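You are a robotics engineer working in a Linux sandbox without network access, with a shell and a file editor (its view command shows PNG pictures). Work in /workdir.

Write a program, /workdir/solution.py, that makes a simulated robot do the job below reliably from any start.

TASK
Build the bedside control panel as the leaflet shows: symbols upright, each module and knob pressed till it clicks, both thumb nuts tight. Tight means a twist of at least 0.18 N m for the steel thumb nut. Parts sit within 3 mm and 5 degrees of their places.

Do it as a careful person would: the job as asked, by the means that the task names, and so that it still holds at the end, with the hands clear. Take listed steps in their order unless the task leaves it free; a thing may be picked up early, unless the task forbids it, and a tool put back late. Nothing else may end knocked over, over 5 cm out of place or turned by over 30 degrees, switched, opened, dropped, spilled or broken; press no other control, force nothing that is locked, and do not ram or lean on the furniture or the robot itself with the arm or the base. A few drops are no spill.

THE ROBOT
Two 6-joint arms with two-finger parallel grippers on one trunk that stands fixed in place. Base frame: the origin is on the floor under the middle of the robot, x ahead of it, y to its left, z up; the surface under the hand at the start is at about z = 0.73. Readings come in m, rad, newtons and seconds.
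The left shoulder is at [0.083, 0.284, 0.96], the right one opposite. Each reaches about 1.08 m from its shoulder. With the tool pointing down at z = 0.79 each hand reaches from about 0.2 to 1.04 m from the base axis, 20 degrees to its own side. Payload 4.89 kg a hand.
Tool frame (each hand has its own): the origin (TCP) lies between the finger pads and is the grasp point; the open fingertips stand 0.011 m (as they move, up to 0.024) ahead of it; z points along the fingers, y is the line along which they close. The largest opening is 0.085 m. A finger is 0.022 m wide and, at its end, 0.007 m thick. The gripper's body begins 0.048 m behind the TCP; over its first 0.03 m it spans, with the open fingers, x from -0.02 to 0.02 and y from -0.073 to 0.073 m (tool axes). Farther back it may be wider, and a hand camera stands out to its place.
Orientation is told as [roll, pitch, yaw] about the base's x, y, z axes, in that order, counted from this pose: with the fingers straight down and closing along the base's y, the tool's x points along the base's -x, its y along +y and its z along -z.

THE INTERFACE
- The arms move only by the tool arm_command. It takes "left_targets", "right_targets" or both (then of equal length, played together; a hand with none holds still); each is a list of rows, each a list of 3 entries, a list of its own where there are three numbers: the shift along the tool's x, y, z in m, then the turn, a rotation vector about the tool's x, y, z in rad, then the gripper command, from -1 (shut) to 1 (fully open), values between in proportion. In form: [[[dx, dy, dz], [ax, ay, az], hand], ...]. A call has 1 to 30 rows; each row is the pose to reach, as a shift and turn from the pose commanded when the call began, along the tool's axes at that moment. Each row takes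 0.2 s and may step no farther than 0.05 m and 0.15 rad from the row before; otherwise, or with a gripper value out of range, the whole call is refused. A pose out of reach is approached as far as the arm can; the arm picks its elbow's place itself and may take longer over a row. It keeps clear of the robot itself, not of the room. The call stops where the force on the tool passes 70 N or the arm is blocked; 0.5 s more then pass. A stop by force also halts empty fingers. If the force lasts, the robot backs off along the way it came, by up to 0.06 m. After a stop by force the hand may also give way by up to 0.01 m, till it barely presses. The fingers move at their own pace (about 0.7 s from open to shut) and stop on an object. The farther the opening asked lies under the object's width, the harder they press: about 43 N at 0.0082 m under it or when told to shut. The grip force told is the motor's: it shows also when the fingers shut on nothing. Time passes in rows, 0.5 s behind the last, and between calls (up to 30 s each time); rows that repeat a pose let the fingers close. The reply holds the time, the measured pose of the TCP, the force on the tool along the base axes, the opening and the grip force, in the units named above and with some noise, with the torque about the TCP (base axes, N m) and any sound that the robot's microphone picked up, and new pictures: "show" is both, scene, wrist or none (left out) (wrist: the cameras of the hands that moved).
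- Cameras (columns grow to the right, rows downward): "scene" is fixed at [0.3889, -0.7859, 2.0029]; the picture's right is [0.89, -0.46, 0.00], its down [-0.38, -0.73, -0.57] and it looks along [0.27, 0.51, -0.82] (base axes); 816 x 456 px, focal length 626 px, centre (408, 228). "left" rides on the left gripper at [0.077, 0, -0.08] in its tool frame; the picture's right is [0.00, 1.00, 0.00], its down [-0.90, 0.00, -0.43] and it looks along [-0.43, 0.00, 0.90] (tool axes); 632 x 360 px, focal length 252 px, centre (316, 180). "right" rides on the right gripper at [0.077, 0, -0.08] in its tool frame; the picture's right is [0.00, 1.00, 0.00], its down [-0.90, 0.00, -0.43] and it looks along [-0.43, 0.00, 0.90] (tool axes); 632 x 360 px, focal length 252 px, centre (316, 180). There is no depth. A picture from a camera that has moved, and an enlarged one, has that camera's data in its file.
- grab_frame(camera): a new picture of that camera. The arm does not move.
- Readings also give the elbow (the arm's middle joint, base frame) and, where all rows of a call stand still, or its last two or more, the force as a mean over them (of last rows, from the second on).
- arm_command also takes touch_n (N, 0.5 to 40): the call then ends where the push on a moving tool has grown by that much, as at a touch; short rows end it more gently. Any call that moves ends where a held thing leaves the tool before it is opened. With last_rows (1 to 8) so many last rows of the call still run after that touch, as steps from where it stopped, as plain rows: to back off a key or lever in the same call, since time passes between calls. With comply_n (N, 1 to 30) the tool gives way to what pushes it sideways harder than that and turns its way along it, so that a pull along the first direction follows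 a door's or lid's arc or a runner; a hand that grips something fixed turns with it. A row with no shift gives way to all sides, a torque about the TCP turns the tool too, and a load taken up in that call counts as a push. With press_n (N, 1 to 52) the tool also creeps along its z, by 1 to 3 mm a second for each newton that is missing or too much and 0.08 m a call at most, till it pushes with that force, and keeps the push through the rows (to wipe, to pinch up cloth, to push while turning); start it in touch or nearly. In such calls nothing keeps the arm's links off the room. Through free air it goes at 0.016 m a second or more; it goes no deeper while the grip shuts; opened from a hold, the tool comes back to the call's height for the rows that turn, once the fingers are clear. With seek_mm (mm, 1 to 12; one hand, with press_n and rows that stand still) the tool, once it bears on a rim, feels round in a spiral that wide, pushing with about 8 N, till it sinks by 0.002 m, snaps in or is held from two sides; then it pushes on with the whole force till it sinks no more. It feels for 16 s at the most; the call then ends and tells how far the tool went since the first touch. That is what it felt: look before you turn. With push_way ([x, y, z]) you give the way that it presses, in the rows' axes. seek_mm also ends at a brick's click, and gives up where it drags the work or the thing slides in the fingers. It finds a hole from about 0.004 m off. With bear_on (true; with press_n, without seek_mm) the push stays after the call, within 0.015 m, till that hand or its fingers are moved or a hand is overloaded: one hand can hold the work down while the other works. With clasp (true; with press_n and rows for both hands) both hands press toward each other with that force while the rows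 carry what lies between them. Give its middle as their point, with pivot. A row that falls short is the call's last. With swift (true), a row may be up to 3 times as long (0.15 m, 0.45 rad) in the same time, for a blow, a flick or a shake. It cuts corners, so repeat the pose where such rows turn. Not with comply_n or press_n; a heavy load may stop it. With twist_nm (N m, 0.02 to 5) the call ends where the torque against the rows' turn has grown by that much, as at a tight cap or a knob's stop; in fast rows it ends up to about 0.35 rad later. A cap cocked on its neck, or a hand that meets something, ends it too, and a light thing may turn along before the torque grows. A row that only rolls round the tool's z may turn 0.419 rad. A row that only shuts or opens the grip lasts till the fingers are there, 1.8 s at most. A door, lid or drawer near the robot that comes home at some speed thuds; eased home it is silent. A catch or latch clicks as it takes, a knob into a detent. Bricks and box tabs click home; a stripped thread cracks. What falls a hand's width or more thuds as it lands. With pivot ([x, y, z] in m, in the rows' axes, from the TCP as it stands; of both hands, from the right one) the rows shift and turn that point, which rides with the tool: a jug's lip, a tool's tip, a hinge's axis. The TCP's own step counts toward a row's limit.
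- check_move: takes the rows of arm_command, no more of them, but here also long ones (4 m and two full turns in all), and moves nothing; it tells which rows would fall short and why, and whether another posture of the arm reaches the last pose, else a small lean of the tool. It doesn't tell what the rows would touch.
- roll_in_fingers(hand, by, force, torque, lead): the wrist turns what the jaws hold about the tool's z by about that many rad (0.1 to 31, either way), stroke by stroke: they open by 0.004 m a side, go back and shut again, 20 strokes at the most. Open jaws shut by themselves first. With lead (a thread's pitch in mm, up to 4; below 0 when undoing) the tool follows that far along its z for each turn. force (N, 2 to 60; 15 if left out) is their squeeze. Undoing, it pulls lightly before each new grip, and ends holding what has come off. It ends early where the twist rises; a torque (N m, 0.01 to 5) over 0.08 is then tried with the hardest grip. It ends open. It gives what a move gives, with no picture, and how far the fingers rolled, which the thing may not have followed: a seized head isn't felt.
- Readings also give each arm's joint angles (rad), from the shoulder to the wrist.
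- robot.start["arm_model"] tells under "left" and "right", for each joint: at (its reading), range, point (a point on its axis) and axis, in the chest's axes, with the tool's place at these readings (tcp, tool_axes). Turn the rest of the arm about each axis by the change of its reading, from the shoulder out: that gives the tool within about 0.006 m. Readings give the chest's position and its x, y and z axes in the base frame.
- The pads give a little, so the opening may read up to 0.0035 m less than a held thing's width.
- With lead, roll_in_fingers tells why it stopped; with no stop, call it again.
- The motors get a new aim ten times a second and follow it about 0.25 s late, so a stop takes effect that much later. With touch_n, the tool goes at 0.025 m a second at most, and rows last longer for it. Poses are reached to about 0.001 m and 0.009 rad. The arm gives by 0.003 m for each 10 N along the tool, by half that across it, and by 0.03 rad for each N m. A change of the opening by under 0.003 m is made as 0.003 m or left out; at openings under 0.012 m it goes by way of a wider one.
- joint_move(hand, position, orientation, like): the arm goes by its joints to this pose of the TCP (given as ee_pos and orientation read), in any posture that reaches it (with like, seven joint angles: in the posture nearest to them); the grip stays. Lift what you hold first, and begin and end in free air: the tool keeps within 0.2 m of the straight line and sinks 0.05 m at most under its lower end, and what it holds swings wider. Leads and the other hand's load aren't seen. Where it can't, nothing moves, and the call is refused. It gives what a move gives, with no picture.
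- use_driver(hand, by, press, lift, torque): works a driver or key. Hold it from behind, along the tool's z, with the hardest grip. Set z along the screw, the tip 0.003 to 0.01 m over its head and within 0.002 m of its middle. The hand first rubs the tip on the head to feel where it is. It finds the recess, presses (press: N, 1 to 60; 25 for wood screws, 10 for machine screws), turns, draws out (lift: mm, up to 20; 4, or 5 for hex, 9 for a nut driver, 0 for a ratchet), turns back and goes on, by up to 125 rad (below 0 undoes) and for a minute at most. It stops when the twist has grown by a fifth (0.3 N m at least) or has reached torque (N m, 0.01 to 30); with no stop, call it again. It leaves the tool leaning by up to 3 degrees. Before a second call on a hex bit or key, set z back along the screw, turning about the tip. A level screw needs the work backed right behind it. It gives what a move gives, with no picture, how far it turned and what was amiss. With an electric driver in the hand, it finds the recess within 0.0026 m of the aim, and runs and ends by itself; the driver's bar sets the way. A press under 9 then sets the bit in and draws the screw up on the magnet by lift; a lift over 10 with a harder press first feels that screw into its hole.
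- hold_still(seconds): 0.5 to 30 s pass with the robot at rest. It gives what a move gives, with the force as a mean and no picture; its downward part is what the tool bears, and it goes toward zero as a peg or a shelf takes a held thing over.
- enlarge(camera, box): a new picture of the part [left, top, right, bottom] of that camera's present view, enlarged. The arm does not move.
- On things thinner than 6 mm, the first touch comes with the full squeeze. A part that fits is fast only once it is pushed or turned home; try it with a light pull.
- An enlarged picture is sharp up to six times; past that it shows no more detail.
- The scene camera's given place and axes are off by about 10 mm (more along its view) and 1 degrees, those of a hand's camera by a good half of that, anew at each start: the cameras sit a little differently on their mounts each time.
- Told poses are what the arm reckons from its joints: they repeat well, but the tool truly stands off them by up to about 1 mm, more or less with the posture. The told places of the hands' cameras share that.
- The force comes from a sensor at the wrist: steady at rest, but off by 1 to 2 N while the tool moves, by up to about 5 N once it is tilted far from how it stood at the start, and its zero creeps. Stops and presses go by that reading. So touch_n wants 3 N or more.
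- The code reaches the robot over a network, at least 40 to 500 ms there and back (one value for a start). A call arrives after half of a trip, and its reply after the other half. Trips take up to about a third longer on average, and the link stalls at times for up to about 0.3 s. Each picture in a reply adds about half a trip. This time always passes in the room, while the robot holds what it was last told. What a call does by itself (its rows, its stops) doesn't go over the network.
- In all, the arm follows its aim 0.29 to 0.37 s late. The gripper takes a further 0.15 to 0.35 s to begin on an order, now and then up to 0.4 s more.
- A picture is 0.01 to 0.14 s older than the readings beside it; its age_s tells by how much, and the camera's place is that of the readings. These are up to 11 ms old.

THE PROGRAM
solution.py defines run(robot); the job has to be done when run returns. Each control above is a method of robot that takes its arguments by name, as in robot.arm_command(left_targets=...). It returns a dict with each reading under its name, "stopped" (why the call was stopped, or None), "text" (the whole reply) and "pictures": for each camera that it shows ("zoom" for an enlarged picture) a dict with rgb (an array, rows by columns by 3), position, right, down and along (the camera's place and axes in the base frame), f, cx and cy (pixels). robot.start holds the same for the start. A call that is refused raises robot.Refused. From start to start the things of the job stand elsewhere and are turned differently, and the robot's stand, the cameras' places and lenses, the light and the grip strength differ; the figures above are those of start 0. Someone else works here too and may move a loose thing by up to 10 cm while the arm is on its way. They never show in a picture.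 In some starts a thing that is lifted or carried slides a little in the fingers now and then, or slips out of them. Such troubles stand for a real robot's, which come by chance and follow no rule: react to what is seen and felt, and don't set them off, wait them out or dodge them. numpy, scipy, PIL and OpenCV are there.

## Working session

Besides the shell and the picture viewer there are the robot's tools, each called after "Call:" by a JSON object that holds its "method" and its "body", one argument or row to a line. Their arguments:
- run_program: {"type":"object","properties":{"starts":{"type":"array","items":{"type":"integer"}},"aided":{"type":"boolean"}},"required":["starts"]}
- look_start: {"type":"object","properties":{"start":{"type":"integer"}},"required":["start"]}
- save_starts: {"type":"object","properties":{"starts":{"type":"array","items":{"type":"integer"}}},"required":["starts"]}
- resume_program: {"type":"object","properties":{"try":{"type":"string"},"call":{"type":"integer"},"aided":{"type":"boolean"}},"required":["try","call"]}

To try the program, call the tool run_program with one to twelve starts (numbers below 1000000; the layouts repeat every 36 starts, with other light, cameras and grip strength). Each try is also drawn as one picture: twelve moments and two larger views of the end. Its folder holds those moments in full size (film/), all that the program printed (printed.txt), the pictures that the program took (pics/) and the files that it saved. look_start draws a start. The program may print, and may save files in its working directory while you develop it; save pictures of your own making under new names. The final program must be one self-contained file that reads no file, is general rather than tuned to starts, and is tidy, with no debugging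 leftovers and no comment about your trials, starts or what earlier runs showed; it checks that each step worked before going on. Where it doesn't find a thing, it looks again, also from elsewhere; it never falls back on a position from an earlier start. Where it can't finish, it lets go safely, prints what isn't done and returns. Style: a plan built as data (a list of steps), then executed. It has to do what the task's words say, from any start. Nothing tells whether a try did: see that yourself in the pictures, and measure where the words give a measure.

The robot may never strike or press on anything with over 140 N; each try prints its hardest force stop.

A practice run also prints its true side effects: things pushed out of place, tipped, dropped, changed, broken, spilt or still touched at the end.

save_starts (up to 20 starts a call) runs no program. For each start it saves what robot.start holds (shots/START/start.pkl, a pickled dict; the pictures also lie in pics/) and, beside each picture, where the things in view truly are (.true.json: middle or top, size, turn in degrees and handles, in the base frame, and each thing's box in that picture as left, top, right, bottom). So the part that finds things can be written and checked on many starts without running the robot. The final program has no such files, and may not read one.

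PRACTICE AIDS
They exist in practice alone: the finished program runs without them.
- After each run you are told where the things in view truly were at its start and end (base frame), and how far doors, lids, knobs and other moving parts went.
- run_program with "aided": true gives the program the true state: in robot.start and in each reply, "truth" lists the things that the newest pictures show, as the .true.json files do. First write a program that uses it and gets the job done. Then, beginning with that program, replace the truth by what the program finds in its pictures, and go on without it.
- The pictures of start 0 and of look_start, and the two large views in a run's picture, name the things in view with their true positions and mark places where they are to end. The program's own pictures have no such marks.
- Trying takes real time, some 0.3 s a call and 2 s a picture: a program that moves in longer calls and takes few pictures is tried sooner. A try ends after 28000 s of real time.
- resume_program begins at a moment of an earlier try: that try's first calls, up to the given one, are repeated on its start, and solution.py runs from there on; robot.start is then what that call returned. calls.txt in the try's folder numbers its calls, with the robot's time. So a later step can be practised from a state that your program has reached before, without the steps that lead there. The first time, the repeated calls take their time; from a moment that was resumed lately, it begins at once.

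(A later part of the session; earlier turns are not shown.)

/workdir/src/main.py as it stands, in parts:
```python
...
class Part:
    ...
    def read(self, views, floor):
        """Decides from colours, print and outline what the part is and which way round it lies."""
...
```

```bash
cd /workdir; ls; ls dev; wc -l src/main.py; python -c "import ast;ast.parse(open('src/main.py').read());print('ok')"; cat mk.sh; sed -n 1,420p src/main.py
```

```text
__pycache__
dev
mk.sh
pics
runs
sheet.py
shots
solution.py
src
start0
tab.py
v
au.py
br.py
cache_017_start0.pkl
cache_017_start22.pkl
cache_021_start1.pkl
cache_021_start16.pkl
cache_021_start2.pkl
cache_021_start22.pkl
cache_021_start26.pkl
cache_021_start32.pkl
cache_021_start35.pkl
cache_022_start111.pkl
cache_022_start112.pkl
cache_022_start113.pkl
cache_022_start114.pkl
cache_022_start115.pkl
cache_022_start116.pkl
cache_022_start117.pkl
cache_022_start118.pkl
cache_023_start119.pkl
cache_023_start120.pkl
cache_023_start121.pkl
cache_023_start122.pkl
cache_023_start123.pkl
cache_023_start125.pkl
cache_024_start119.pkl
cache_024_start122.pkl
cal.pkl
det.pkl
drop.py
faces.py
fit0.py
fit1.py
fm.py
geo.py
geo2.py
hooks.py
ih.pkl
kin.py
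l1.py
late.py
lg.py
lib0.py
ll.sh
load.py
m22left.npy
m22right.npy
main_v1.py
main_v2.py
main_v3.py
mont.py
orth.py
platedrop.py
reach.py
rooms.py
shots
sl.py
sl2.py
stock_021_start1.pkl
stock_021_start16.pkl
stock_021_start2.pkl
stock_021_start22.pkl
stock_021_start26.pkl
stock_021_start32.pkl
stock_021_start35.pkl
stock_022_start111.pkl
stock_022_start112.pkl
stock_022_start113.pkl
stock_022_start114.pkl
stock_022_start115.pkl
stock_022_start116.pkl
stock_022_start117.pkl
stock_022_start118.pkl
stock_023_start119.pkl
stock_023_start120.pkl
stock_023_start121.pkl
stock_023_start122.pkl
stock_023_start123.pkl
stock_023_start125.pkl
sv.py
t1.py
t10.py
t11.py
t12.py
t13.py
t14.py
t15.py
t16.py
t17.py
t18.py
t19.py
t2.py
t20.py
t21.py
t22.py
t23.py
t24.py
t25.py
t26.py
t27.py
t28.py
t29.py
t3.py
t30.py
t4.py
t5.py
t6.py
t7.py
t8.py
t9.py
wall.py
x1.py
x2.py
1966 src/main.py
ok
cd /workdir; (cat src/main.py; echo; echo "INJECT = ${1:-0}"; cat dev/hooks.py; [ -n "$2" ] && cat $2) > solution.py; python -c "import ast;ast.parse(open('solution.py').read());print('ok')"
"""Builds the bedside control panel as its leaflet shows.

The hand cameras survey the table and are calibrated on the panel base. Every thing is found by
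fitting its known edges to the pictures, and is measured again just before it is gripped and once
more in the hand. Lengths are in metres unless a comment says mm; poses are 4 x 4 matrices.
"""
import contextlib
import functools
import itertools
import math
from collections import namedtuple

import cv2
import numpy as np
from scipy.optimize import linear_sum_assignment

MM = 1e-3
DEG = math.pi / 180
X, Y, Z = np.eye(3)
HANDS = ('left', 'right')
TABLE_HEIGHT = 0.73  # about; measured on the base
TIGHT = 0.18  # N m, for a thumb nut


# ---------------------------------------------------------------- poses

def turn(vector):
    return cv2.Rodrigues(np.asarray(vector, float))[0]


def turn_vector(R):
    return cv2.Rodrigues(np.ascontiguousarray(R[:3, :3]))[0].ravel()


def pose(R=np.eye(3), at=(0, 0, 0)):
    T = np.eye(4)
    T[:3, :3], T[:3, 3] = R, at
    return T


def inverse(T):
    return pose(T[:3, :3].T, -T[:3, :3].T @ T[:3, 3])


def carry(T, points):
    return np.asarray(points) @ T[:3, :3].T + T[:3, 3]


def shifted(T, by):
    return pose(T[:3, :3], T[:3, 3] + by)


def nudged(T, step, axes=np.eye(3)):
    """T after a shift (step[:3]) and a turn about its own origin (step[3:]), both told in `axes`."""
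    return pose(turn(axes @ step[3:]) @ T[:3, :3], T[:3, 3] + axes @ step[:3])


def levelled(T, z):
    return pose(turn(math.atan2(T[1, 0], T[0, 0]) * Z), [*T[:2, 3], z])


def gap(A, B):
    """Distance and angle between two poses."""
    return np.linalg.norm(A[:3, 3] - B[:3, 3]), np.linalg.norm(turn_vector(A[:3, :3].T @ B[:3, :3]))


def unit(v):
    return v / np.maximum(np.linalg.norm(v, axis=-1, keepdims=True), 1e-12)


def apart(points, poses, distance):
    """Which points lie at least this far from all the poses, seen from above."""
    return np.all([np.linalg.norm(points[..., :2] - T[:2, 3], axis=-1) > distance for T in poses], 0)


def extents(x, y, z):
    """Tolerances along and about three axes, given in mm and degrees."""
    return np.array([x[0] * MM, y[0] * MM, z[0] * MM, x[1] * DEG, y[1] * DEG, z[1] * DEG])


# ---------------------------------------------------------------- shapes

# A prism along z, in mm. Forms: box, disc, pit (only its rim shows), hole (goes right through),
# outline (edges without bulk) and bulk (bulk without edges).
Prism = namedtuple('Prism', 'form x y width length bottom top radius', defaults=(0,))
CORNERS = np.array(list(itertools.product((-1, 1), repeat=3)))


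class Shape:
    """A thing's edges as points, each with the normals of its two faces, and its bulk as boxes."""

    def __init__(self, prisms, pitch=4):
        self.prisms, self.pitch = prisms, pitch
        edges, boxes = [], []
        for p in prisms:
            owner = -1
            if p.form in ('box', 'disc', 'bulk'):
                owner = len(boxes)
                boxes.append([[p.x, p.y, (p.bottom + p.top) / 2], [p.width / 2, p.length / 2, (p.top - p.bottom) / 2]])
            if p.form != 'bulk':
                edges += [(*edge, owner) for edge in self._edges(p)]
        points, self.face_a, self.face_b, radius, self.smooth, self.owner = map(np.array, zip(*edges))
        self.radius = radius[:, None] * MM
        self.core = points * MM - self.radius * (self.face_a + self.face_b)
        self.tangent = unit(np.cross(self.face_a, self.face_b))
        self.boxes = np.array(boxes).reshape(-1, 2, 3) * MM

    def _edges(self, p):
        middle, half = np.array([p.x, p.y, 0]), np.array([p.width, p.length, 0]) / 2
        sides = [X, Y, -X, -Y]
        if p.form == 'disc':
            angles = np.linspace(0, 2 * math.pi, max(8, round(math.pi * p.width / self.pitch)), endpoint=False)
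            rim = [(middle + n * p.width / 2, n) for n in (turn(a * Z) @ X for a in angles)]
        else:
            rim = []
            for n, t in zip(sides, np.roll(sides, 1, 0)):
                count = max(2, round(2 * abs(t @ half) / self.pitch))
                rim += [(middle + (n + t * s) * half, n) for s in np.linspace(-1, 1, count + 2)[1:-1]]
        hollow = p.form in ('pit', 'hole')
        for point, n in rim:
            yield point + p.top * Z, -n if hollow else n, Z, p.radius, False
            if p.form != 'pit' and p.top > p.bottom:
                yield point + p.bottom * Z, -n if hollow else n, -Z, p.radius, False
        if not hollow:
            is_disc = p.form == 'disc'
            for a, b in zip(sides, np.roll(sides, 1, 0)):
                for z in np.linspace(p.bottom, p.top, round((p.top - p.bottom) / self.pitch) + 2)[1:-1]:
                    yield middle + (a + b) * half + z * Z, a, b, p.width / 2 if is_disc else p.radius, is_disc

    def edges_from(self, eye):
        """Points, tangents and weights of the edges that show from `eye`; outlines count double."""
        a = (self.face_a * (eye - self.core)).sum(1, keepdims=True)
        b = (self.face_b * (eye - self.core)).sum(1, keepdims=True)
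        outline = (a > 0) != (b > 0)
        crease = (a > 0) & (b > 0) & ~self.smooth[:, None]
        out = np.where(outline, abs(b) * self.face_a + abs(a) * self.face_b, self.face_a + self.face_b)
        points = self.core + self.radius * unit(out)
        keep = np.flatnonzero(outline | crease)
        behind = pierced(points[keep], eye, self.boxes) & (self.owner[keep, None] != np.arange(len(self.boxes)))
        keep = keep[~behind.any(1)]
        return points[keep], self.tangent[keep], np.where(outline[keep, 0], 1.0, 0.5)

    def corners(self):
        """The eight corners of each box."""
        return self.boxes[:, :1] + CORNERS * self.boxes[:, 1:]

    def joined(self, other, at):
        x, y, z = np.asarray(at) / MM
        moved = [p._replace(x=p.x + x, y=p.y + y, bottom=p.bottom + z, top=p.top + z) for p in other.prisms]
        return Shape(self.prisms + moved, self.pitch)


def pierced(points, eye, boxes):
    """Which of the boxes (middle, half size) stand between each point and the eye."""
    ray = (eye - points)[:, None]
    ray = np.where(abs(ray) < 1e-9, 1e-9, ray)
    middle, half = (boxes[:, 0] - points[:, None]) / ray, boxes[:, 1] / abs(ray)
    return np.maximum((middle - half).max(2), 0) + 1e-3 < np.minimum((middle + half).min(2), 1)


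def skin(boxes, spacing):
    """Points all over the boxes' faces."""
    points = []
    for middle, half in boxes:
        lattice = np.array(list(itertools.product(*(np.linspace(-1, 1, int(2 * h / spacing) + 2) for h in half))))
        points.append(middle + half * lattice[abs(lattice).max(1) == 1])
    return np.vstack(points)


# ---------------------------------------------------------------- the kit

def module_shape(body, cap, shaft=False):
    prisms = [Prism('box', 0, 0, body, 42, -14, 0, 0.5), Prism('box', 0, 0, cap, 44, 0, 14, 1)]
    return Shape(prisms + [Prism('disc', 0, 0, 5, 5, 14, 23)] * shaft)


FRAME_TOP = 26
STUDS = (-120, 120)
WIDE_SEATS = [((i - 1.5) * 51, 34) for i in range(4)]
SWITCH_SEATS = [((i - 3.5) * 25.5, -34) for i in range(8)]

# Loose parts have their origin in their middle; base, plate and leaflet on their underside.
SWITCH = module_shape(20, 22)
WIDE = module_shape(44, 48)
DIAL = module_shape(44, 48, shaft=True)
KNOB = Shape([Prism('disc', 0, 0, 25.5, 25.5, -8, 8, 1)], 3)
NUT = Shape([Prism('disc', 0, 0, 25.5, 25.5, -3.6, 7, 0.5), Prism('disc', 0, 0, 13, 13, -7, -3.6)], 3)
BASE = Shape([Prism('box', 0, 0, 270, 150, 3, FRAME_TOP)]
             + [Prism('outline', 0, 0, 211, 123, FRAME_TOP, FRAME_TOP)]
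             + [Prism('pit', x, y, 45.2, 43.2, 12, FRAME_TOP) for x, y in WIDE_SEATS]
             + [Prism('pit', x, y, 21.2, 43.2, 12, FRAME_TOP) for x, y in SWITCH_SEATS]
             + [Prism('disc', x, 0, 6, 6, FRAME_TOP, 45) for x in STUDS], 8)
PLATE = Shape([Prism('outline', 0, 0, 270, 150, 0, 8), Prism('box', 0, 0, 124, 13, 8, 26, 1)]
              + [Prism('hole', 0, y, 205.4, 47.5, 0, 8) for y in (-34, 34)]
              + [Prism('bulk', 0, y, 269, w, 0.3, 7.7) for y, w in ((-66.4, 16.2), (0, 19.5), (66.4, 16.2))]
              + [Prism('bulk', x, 0, 31.3, 149, 0.3, 7.7) for x in (-118.85, 118.85)], 8)
TABLE = Shape([Prism('outline', 0, 0, 800, 1150, 0, 0)], 15)
LEAFLET = Shape([Prism('outline', 0, 0, 200, 420, 0, 0)]
                + [Prism('bulk', 2 + 3.3 * k, 0, 206 - 6.6 * k, 430, 13 * k - 3, 13 * k + 10) for k in range(21)], 10)
SHEET = Shape([Prism('outline', 0, 0, 297, 420, 0, 0)], 8)
SHEET_ON_LEAFLET = pose(turn(-61 * DEG * Y), (-0.028, 0, 0.130))


class Sort:
    """What like parts share (mm): half size, the fingertips' height on the part when it is fitted,
    how far above its seat it can first meet a rim, and the edges that give away a round part's underside."""

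    def __init__(self, shape, half, tips, rim, underside=None):
        self.shape, self.half, self.tips, self.rim = shape, np.array(half) * MM, tips * MM, rim * MM
        self.underside = underside and Shape([underside], 1.5)
        self.round, self.module = half[0] == half[1], half[2] == 14
        self.skin = skin(shape.boxes, 12 * MM)

    def top(self, T):
        """Points round the upper half of a part."""
        points = carry(T, self.shape.core if self.round else CORNERS * self.half)
        return points[points[:, 2] > T[2, 3]]

    def rested(self, T, floor):
        return pose(T[:3, :3], [*T[:2, 3], floor - (self.shape.corners() @ T[2, :3]).min()])


SWITCHES, WIDES, DIALS = Sort(SWITCH, (11, 22, 14), 3, 14), Sort(WIDE, (24, 22, 14), 3, 14), Sort(DIAL, (24, 22, 14), 3, 14)
KNOBS = Sort(KNOB, (12.75, 12.75, 8), -4, 8, Prism('pit', 0, 0, 5.5, 5.5, 0, 8))
NUTS = Sort(NUT, (12.75, 12.75, 7), -4.8, 11, Prism('pit', 0, 0, 13, 13, 0, 7))
PLATES = Sort(PLATE, (135, 6.5, 0), 15.5, 19)


class Kind:
    """A part by name: its colour as a share of the table's, and what is printed on its face.

    A stroke is (points in mm, width, ink), the symbol's top toward +y. Width 0 fills the polygon, and
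    a word as width is written into the box between the points. Ink is 1 for light, -1 for dark.
    """
    DOTS_PER_MM = 8

    def __init__(self, name, sort, colour, strokes=(), turns=(0,), shiny=False):
        self.name, self.sort, self.colour, self.turns, self.shiny = name, sort, np.log(colour), turns, shiny
        self.ink = None
        if strokes:
            self.ink = np.zeros((48 * self.DOTS_PER_MM,) * 2, np.float32)
            for points, width, ink in strokes:
                self._draw(np.rint(self._dots(np.array(points, float))).astype(np.int32), width, ink)
            self.ink = cv2.GaussianBlur(self.ink, (0, 0), 0.7 * self.DOTS_PER_MM)

    def _dots(self, mm):
        return (mm * [1, -1] + 24) * self.DOTS_PER_MM

    def _draw(self, dots, width, ink):
        if isinstance(width, str):
            word = cv2.putText(np.zeros((60, 240), np.uint8), width, (8, 48), cv2.FONT_HERSHEY_SIMPLEX, 1.5, 1, 6)
            x, y, w, h = cv2.boundingRect(word)
            (left, top), (right, bottom) = dots.min(0), dots.max(0)
            self.ink[top:bottom, left:right] = ink * cv2.resize(word[y:y + h, x:x + w].astype(float), (right - left, bottom - top))
        elif width:
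            cv2.polylines(self.ink, [np.vstack([dots[:1], dots])], False, ink, round(width * self.DOTS_PER_MM))
        else:
            cv2.fillPoly(self.ink, [dots], ink)

    def ink_at(self, points):
        columns, rows = self._dots(points[:, :2] / MM).astype(int).T
        return self.ink[rows, columns]


def dial_dots(sizes, ink):
    return [([17.6 * (turn((210 - 30 * i) * DEG * Z) @ X)[:2]], size, ink) for i, size in enumerate(sizes)]


def rectangle(x, y, width, height, ink):
    return [(x + a * width / 2, y + b * height / 2) for a, b in ((-1, -1), (1, -1), (1, 1), (-1, 1))], 0, ink


BLACK = np.log([0.35, 0.35, 0.36])
READING = Kind('reading lamp switch', SWITCHES, (1.43, 1.40, 1.40), [
    ([(-2.8, 14.5), (2.8, 14.5), (5.7, 7.7), (-5.7, 7.7)], 0, -1), ([(0, 8), (0, 3)], 1.6, -1),
    rectangle(0, 2, 7.2, 1.5, -1), ([(-7.5, -12), (7.5, -8)], 'READ', -1)])
CEILING = Kind('ceiling light switch', SWITCHES, (0.87, 0.89, 0.93), [
    rectangle(0, 13.2, 13, 1.6, 1), ([(-4.2, 12), (4.2, 12), (2.8, 8), (-2.8, 8)], 0, 1),
    *[([(3 * k, 6.2), (5 * k, 2)], 1.3, 1) for k in (-1, 0, 1)], ([(-7.5, -12), (7.5, -8)], 'ROOM', 1)])
MASTER = Kind('master switch', SWITCHES, (0.40, 0.40, 0.43), [
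    ([(0, 7.3)], 12.4, 1), ([(0, 7.3)], 9.6, 0), ([(0, 10), (0, 14)], 5, 0), ([(0, 7.5), (0, 14.5)], 1.5, 1),
    ([(-7.5, -13), (7.5, -7.5)], 'ALL', 1)])
NIGHT = Kind('night light switch', SWITCHES, (0.42, 0.55, 0.84), [
    ([(0, 8)], 13, 1), ([(3.5, 10.5)], 11, 0), ([(-7.5, -12), (7.5, -8)], 'NIGHT', 1)])
PRIVACY = Kind('privacy switch', SWITCHES, (0.99, 0.38, 0.38), [
    ([(0, 8)], 13.3, 1), ([(0, 8)], 10.3, 0), rectangle(0, 8, 8, 2.4, 1), ([(-7.5, -12), (7.5, -8)], 'QUIET', 1)])
MAID = Kind('maid call switch', SWITCHES, (0.41, 0.71, 0.52), [
    ([(-5.5, 6.5), (-1.3, 2.7), (6.3, 13)], 2, 1), ([(-7.5, -13), (7.5, -7.5)], 'TIDY', 1)])
THERMOSTAT = Kind('thermostat module', DIALS, (1.31, 1.22, 1.07), [
    *dial_dots([2.9] * 9, -1), ([(-8, -19), (8, -15)], 'TEMP', -1)])
FAN = Kind('fan speed module', DIALS, (0.89, 0.90, 0.95), [
    *dial_dots(np.linspace(1.5, 4.2, 9), 1), ([(-6.5, -19.5), (6.5, -15)], 'FAN', 1)])
SOCKET = Kind('socket module', WIDES, (1.38, 1.35, 1.35), [
    *[([(x, 0)], 5.3, -1) for x in (-9.5, 9.5)], *[rectangle(0, y, 4, 4, -0.4) for y in (-17, 17)]], turns=(0, 180))
CHARGER = Kind('charger module', WIDES, (0.35, 0.36, 0.38), [
    *[rectangle(0, y, *size) for y in (10.5, -1.5) for size in ((14.5, 6.5, 0.6), (12.5, 4.5, 0), (11, 2, 1))],
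    ([(-6.5, -16.5), (6.5, -10)], '5 V', 1)])
GOLD_KNOB = Kind('thermostat knob', KNOBS, (1.15, 0.96, 0.51), turns=range(0, 360, 30), shiny=True)
BLACK_KNOB = Kind('fan speed knob', KNOBS, (0.34, 0.34, 0.35), turns=range(0, 360, 30))
THUMB_NUT = Kind('steel thumb nut', NUTS, (1.06, 1.06, 1.09), [([(0, 0)], 6.5, -1)], turns=range(0, 360, 30), shiny=True)
FACE_PLATE = Kind('face plate', PLATES, (1.3, 1.1, 0.5), turns=(0, 180))
STRAY = Kind('stray part', Sort(Shape([Prism('box', 0, 0, 50, 50, -25, 25)]), (25, 25, 25), 0, 0), (1, 1, 1))
SMALL_KINDS = (READING, CEILING, MASTER, NIGHT, PRIVACY, MAID, THERMOSTAT, FAN, SOCKET, CHARGER,
               GOLD_KNOB, BLACK_KNOB, THUMB_NUT)


# ---------------------------------------------------------------- the robot's body

DOWN = np.diag([-1.0, 1.0, -1.0])
UPPER_ARM, FOREARM, WRIST_OFFSET, WRIST_LINK, TOOL_LENGTH = 0.425, 0.392, 0.1333, 0.1, 0.242
MAX_OPENING = 0.085
CAMERA_AT, CAMERA_LOOKS, CAMERA_TILT = np.array([0.077, 0, -0.08]), np.array([-0.4305, 0, 0.9025]), 25.5


def fingertip(opening):
    """How far the fingertips stand ahead of the TCP."""
    return math.sqrt(0.05715 ** 2 - (opening / 2 - 0.0049) ** 2) - 0.0325


def finger_boxes(opening):
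    """The fingers in the tool frame, as (middle, half size)."""
    tip = fingertip(opening) / MM
    return np.array([[[0, side * (opening / 2 / MM + thick / 2), tip - (near + far) / 2], [wide, thick / 2, (far - near) / 2]]
                     for side in (-1, 1)
                     for wide, thick, near, far in ((11, 7.5, 0, 38), (11, 14, 7, 45), (14, 24, 33, 50), (20, 34, 42, 72))]) * MM


@functools.lru_cache(maxsize=None)
def hand_points(opening_mm):
    body = np.array([[[0, 0, -74], [22, 46, 26]], [[0, 0, -150], [39, 39, 50]],
                     [[-43, 0, -100], [15, 20, 22]], [[65, 0, -98], [36, 16, 20]]]) * MM
    fingers = finger_boxes(opening_mm * MM)
    return np.vstack([skin(fingers[[0, 1, 4, 5]], 6 * MM), skin(fingers[[2, 3, 6, 7]], 9 * MM), skin(body, 12 * MM)])


def lean_and_yaw(R):
    """A tool orientation as a lean (a level rotation vector) after a yaw."""
    axis = np.cross(-Z, R[:, 2])
    lean = unit(axis) * math.atan2(np.linalg.norm(axis), -R[2, 2])
    level = turn(-lean) @ R @ DOWN
    return lean, math.atan2(level[1, 0], level[0, 0])


def glide(start, goal, long_way):
    """Close-set tool poses from start to goal; seen from above, the wrist goes straight."""
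    (lean0, yaw0), (lean1, yaw1) = lean_and_yaw(start[:3, :3]), lean_and_yaw(goal[:3, :3])
    spin = math.remainder(yaw1 - yaw0, 2 * math.pi)
    spin -= math.copysign(2 * math.pi, spin) * long_way
    count = int(max(gap(start, goal)[0] / 0.012, (abs(spin) + np.linalg.norm(lean1 - lean0)) / 0.033)) + 2
    poses = []
    for f in np.linspace(0, 1, count)[1:]:
        R = turn(lean0 + f * (lean1 - lean0)) @ turn((yaw0 + f * spin) * Z) @ DOWN
        between = start + f * (goal - start)
        poses.append(pose(R, between[:3, 3] + TOOL_LENGTH * (R[:, 2] - between[:3, 2]) * [1, 1, 0]))
    return poses


# ---------------------------------------------------------------- pictures

class View:
    """A picture from a hand camera. `mount` is that camera's shared correction to its told pose;
    `screens` are the posed boxes that ride in front of it."""

    def __init__(self, picture, mount, screens):
        self.pixels = cv2.GaussianBlur(picture['rgb'].astype(np.float32), (0, 0), 0.7)
        axes = np.column_stack([picture['right'], picture['down'], picture['along']])
        self.told = pose(turn(turn_vector(axes)), picture['position'])
        self.focal, self.centre = picture['f'], np.array([picture['cx'], picture['cy']]) - 0.5
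        self.size = np.array(self.pixels.shape[1::-1])
        self.mount = mount
        self.screens = screens

    def camera(self, mount=None):
        return nudged(self.told, self.mount if mount is None else mount, self.told[:3, :3])

    def project(self, points, mount=None):
        local = carry(inverse(self.camera(mount)), points)
        return self.centre + self.focal * local[..., :2] / np.maximum(local[..., 2:], 1e-3)

    def sees(self, points, screens=()):
        """Which points are in the picture and behind neither the fingers nor other boxes."""
        at, eye = self.project(points), self.camera()[:3, 3]
        seen = ((at > 3) & (at < self.size - 4)).all(1)
        for T, boxes in [*self.screens, *screens]:
            seen[seen] = ~pierced(carry(inverse(T), points[seen]), carry(inverse(T), eye), boxes).any(1)
        return seen

    def sample(self, at):
        at = at.astype(np.float32)
        return cv2.remap(self.pixels, at[..., 0], at[..., 1], cv2.INTER_LINEAR, borderMode=cv2.BORDER_REPLICATE)

    def laid_flat(self, corner, cell, size):
        """The picture as it falls on level cells from this corner on; rows run along x, columns along y."""
        camera = self.camera()
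        lens = np.array([[self.focal, 0, self.centre[0]], [0, self.focal, self.centre[1]], [0, 0, 1]])
        plane = np.column_stack([Y * cell, X * cell, corner - camera[:3, 3]])
        return cv2.warpPerspective(self.pixels, lens @ camera[:3, :3].T @ plane, size,
                                   flags=cv2.INTER_LINEAR | cv2.WARP_INVERSE_MAP, borderMode=cv2.BORDER_REPLICATE)


class Edges:
    """A shape's edge points in one view, and the picture's contrast across each of them."""
    FAINT = 4.0

    def __init__(self, view, shape, T, screens=()):
        points, tangents, weights = shape.edges_from(carry(inverse(T), view.camera()[:3, 3]))
        seen = view.sees(carry(T, points), screens)
        self.view, self.T, self.points, self.weights = view, T, points[seen], weights[seen]
        self.at = view.project(carry(T, self.points))
        self.normals = unit(view.project(carry(T, self.points + 1e-4 * tangents[seen])) - self.at) @ [[0, 1], [-1, 0]]

    def offsets(self, T, mount=None):
        """How far the edges move across themselves, in pixels, with the shape at T."""
        return ((self.view.project(carry(T, self.points), mount) - self.at) * self.normals).sum(1)

    def rates(self, axes):
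        return np.column_stack([self.offsets(nudged(self.T, step, axes)) for step in np.eye(6) * 1e-5]) / 1e-5

    def contrast(self, reach):
        """Contrast at half-pixel steps from -reach to reach (a whole number of pixels)."""
```

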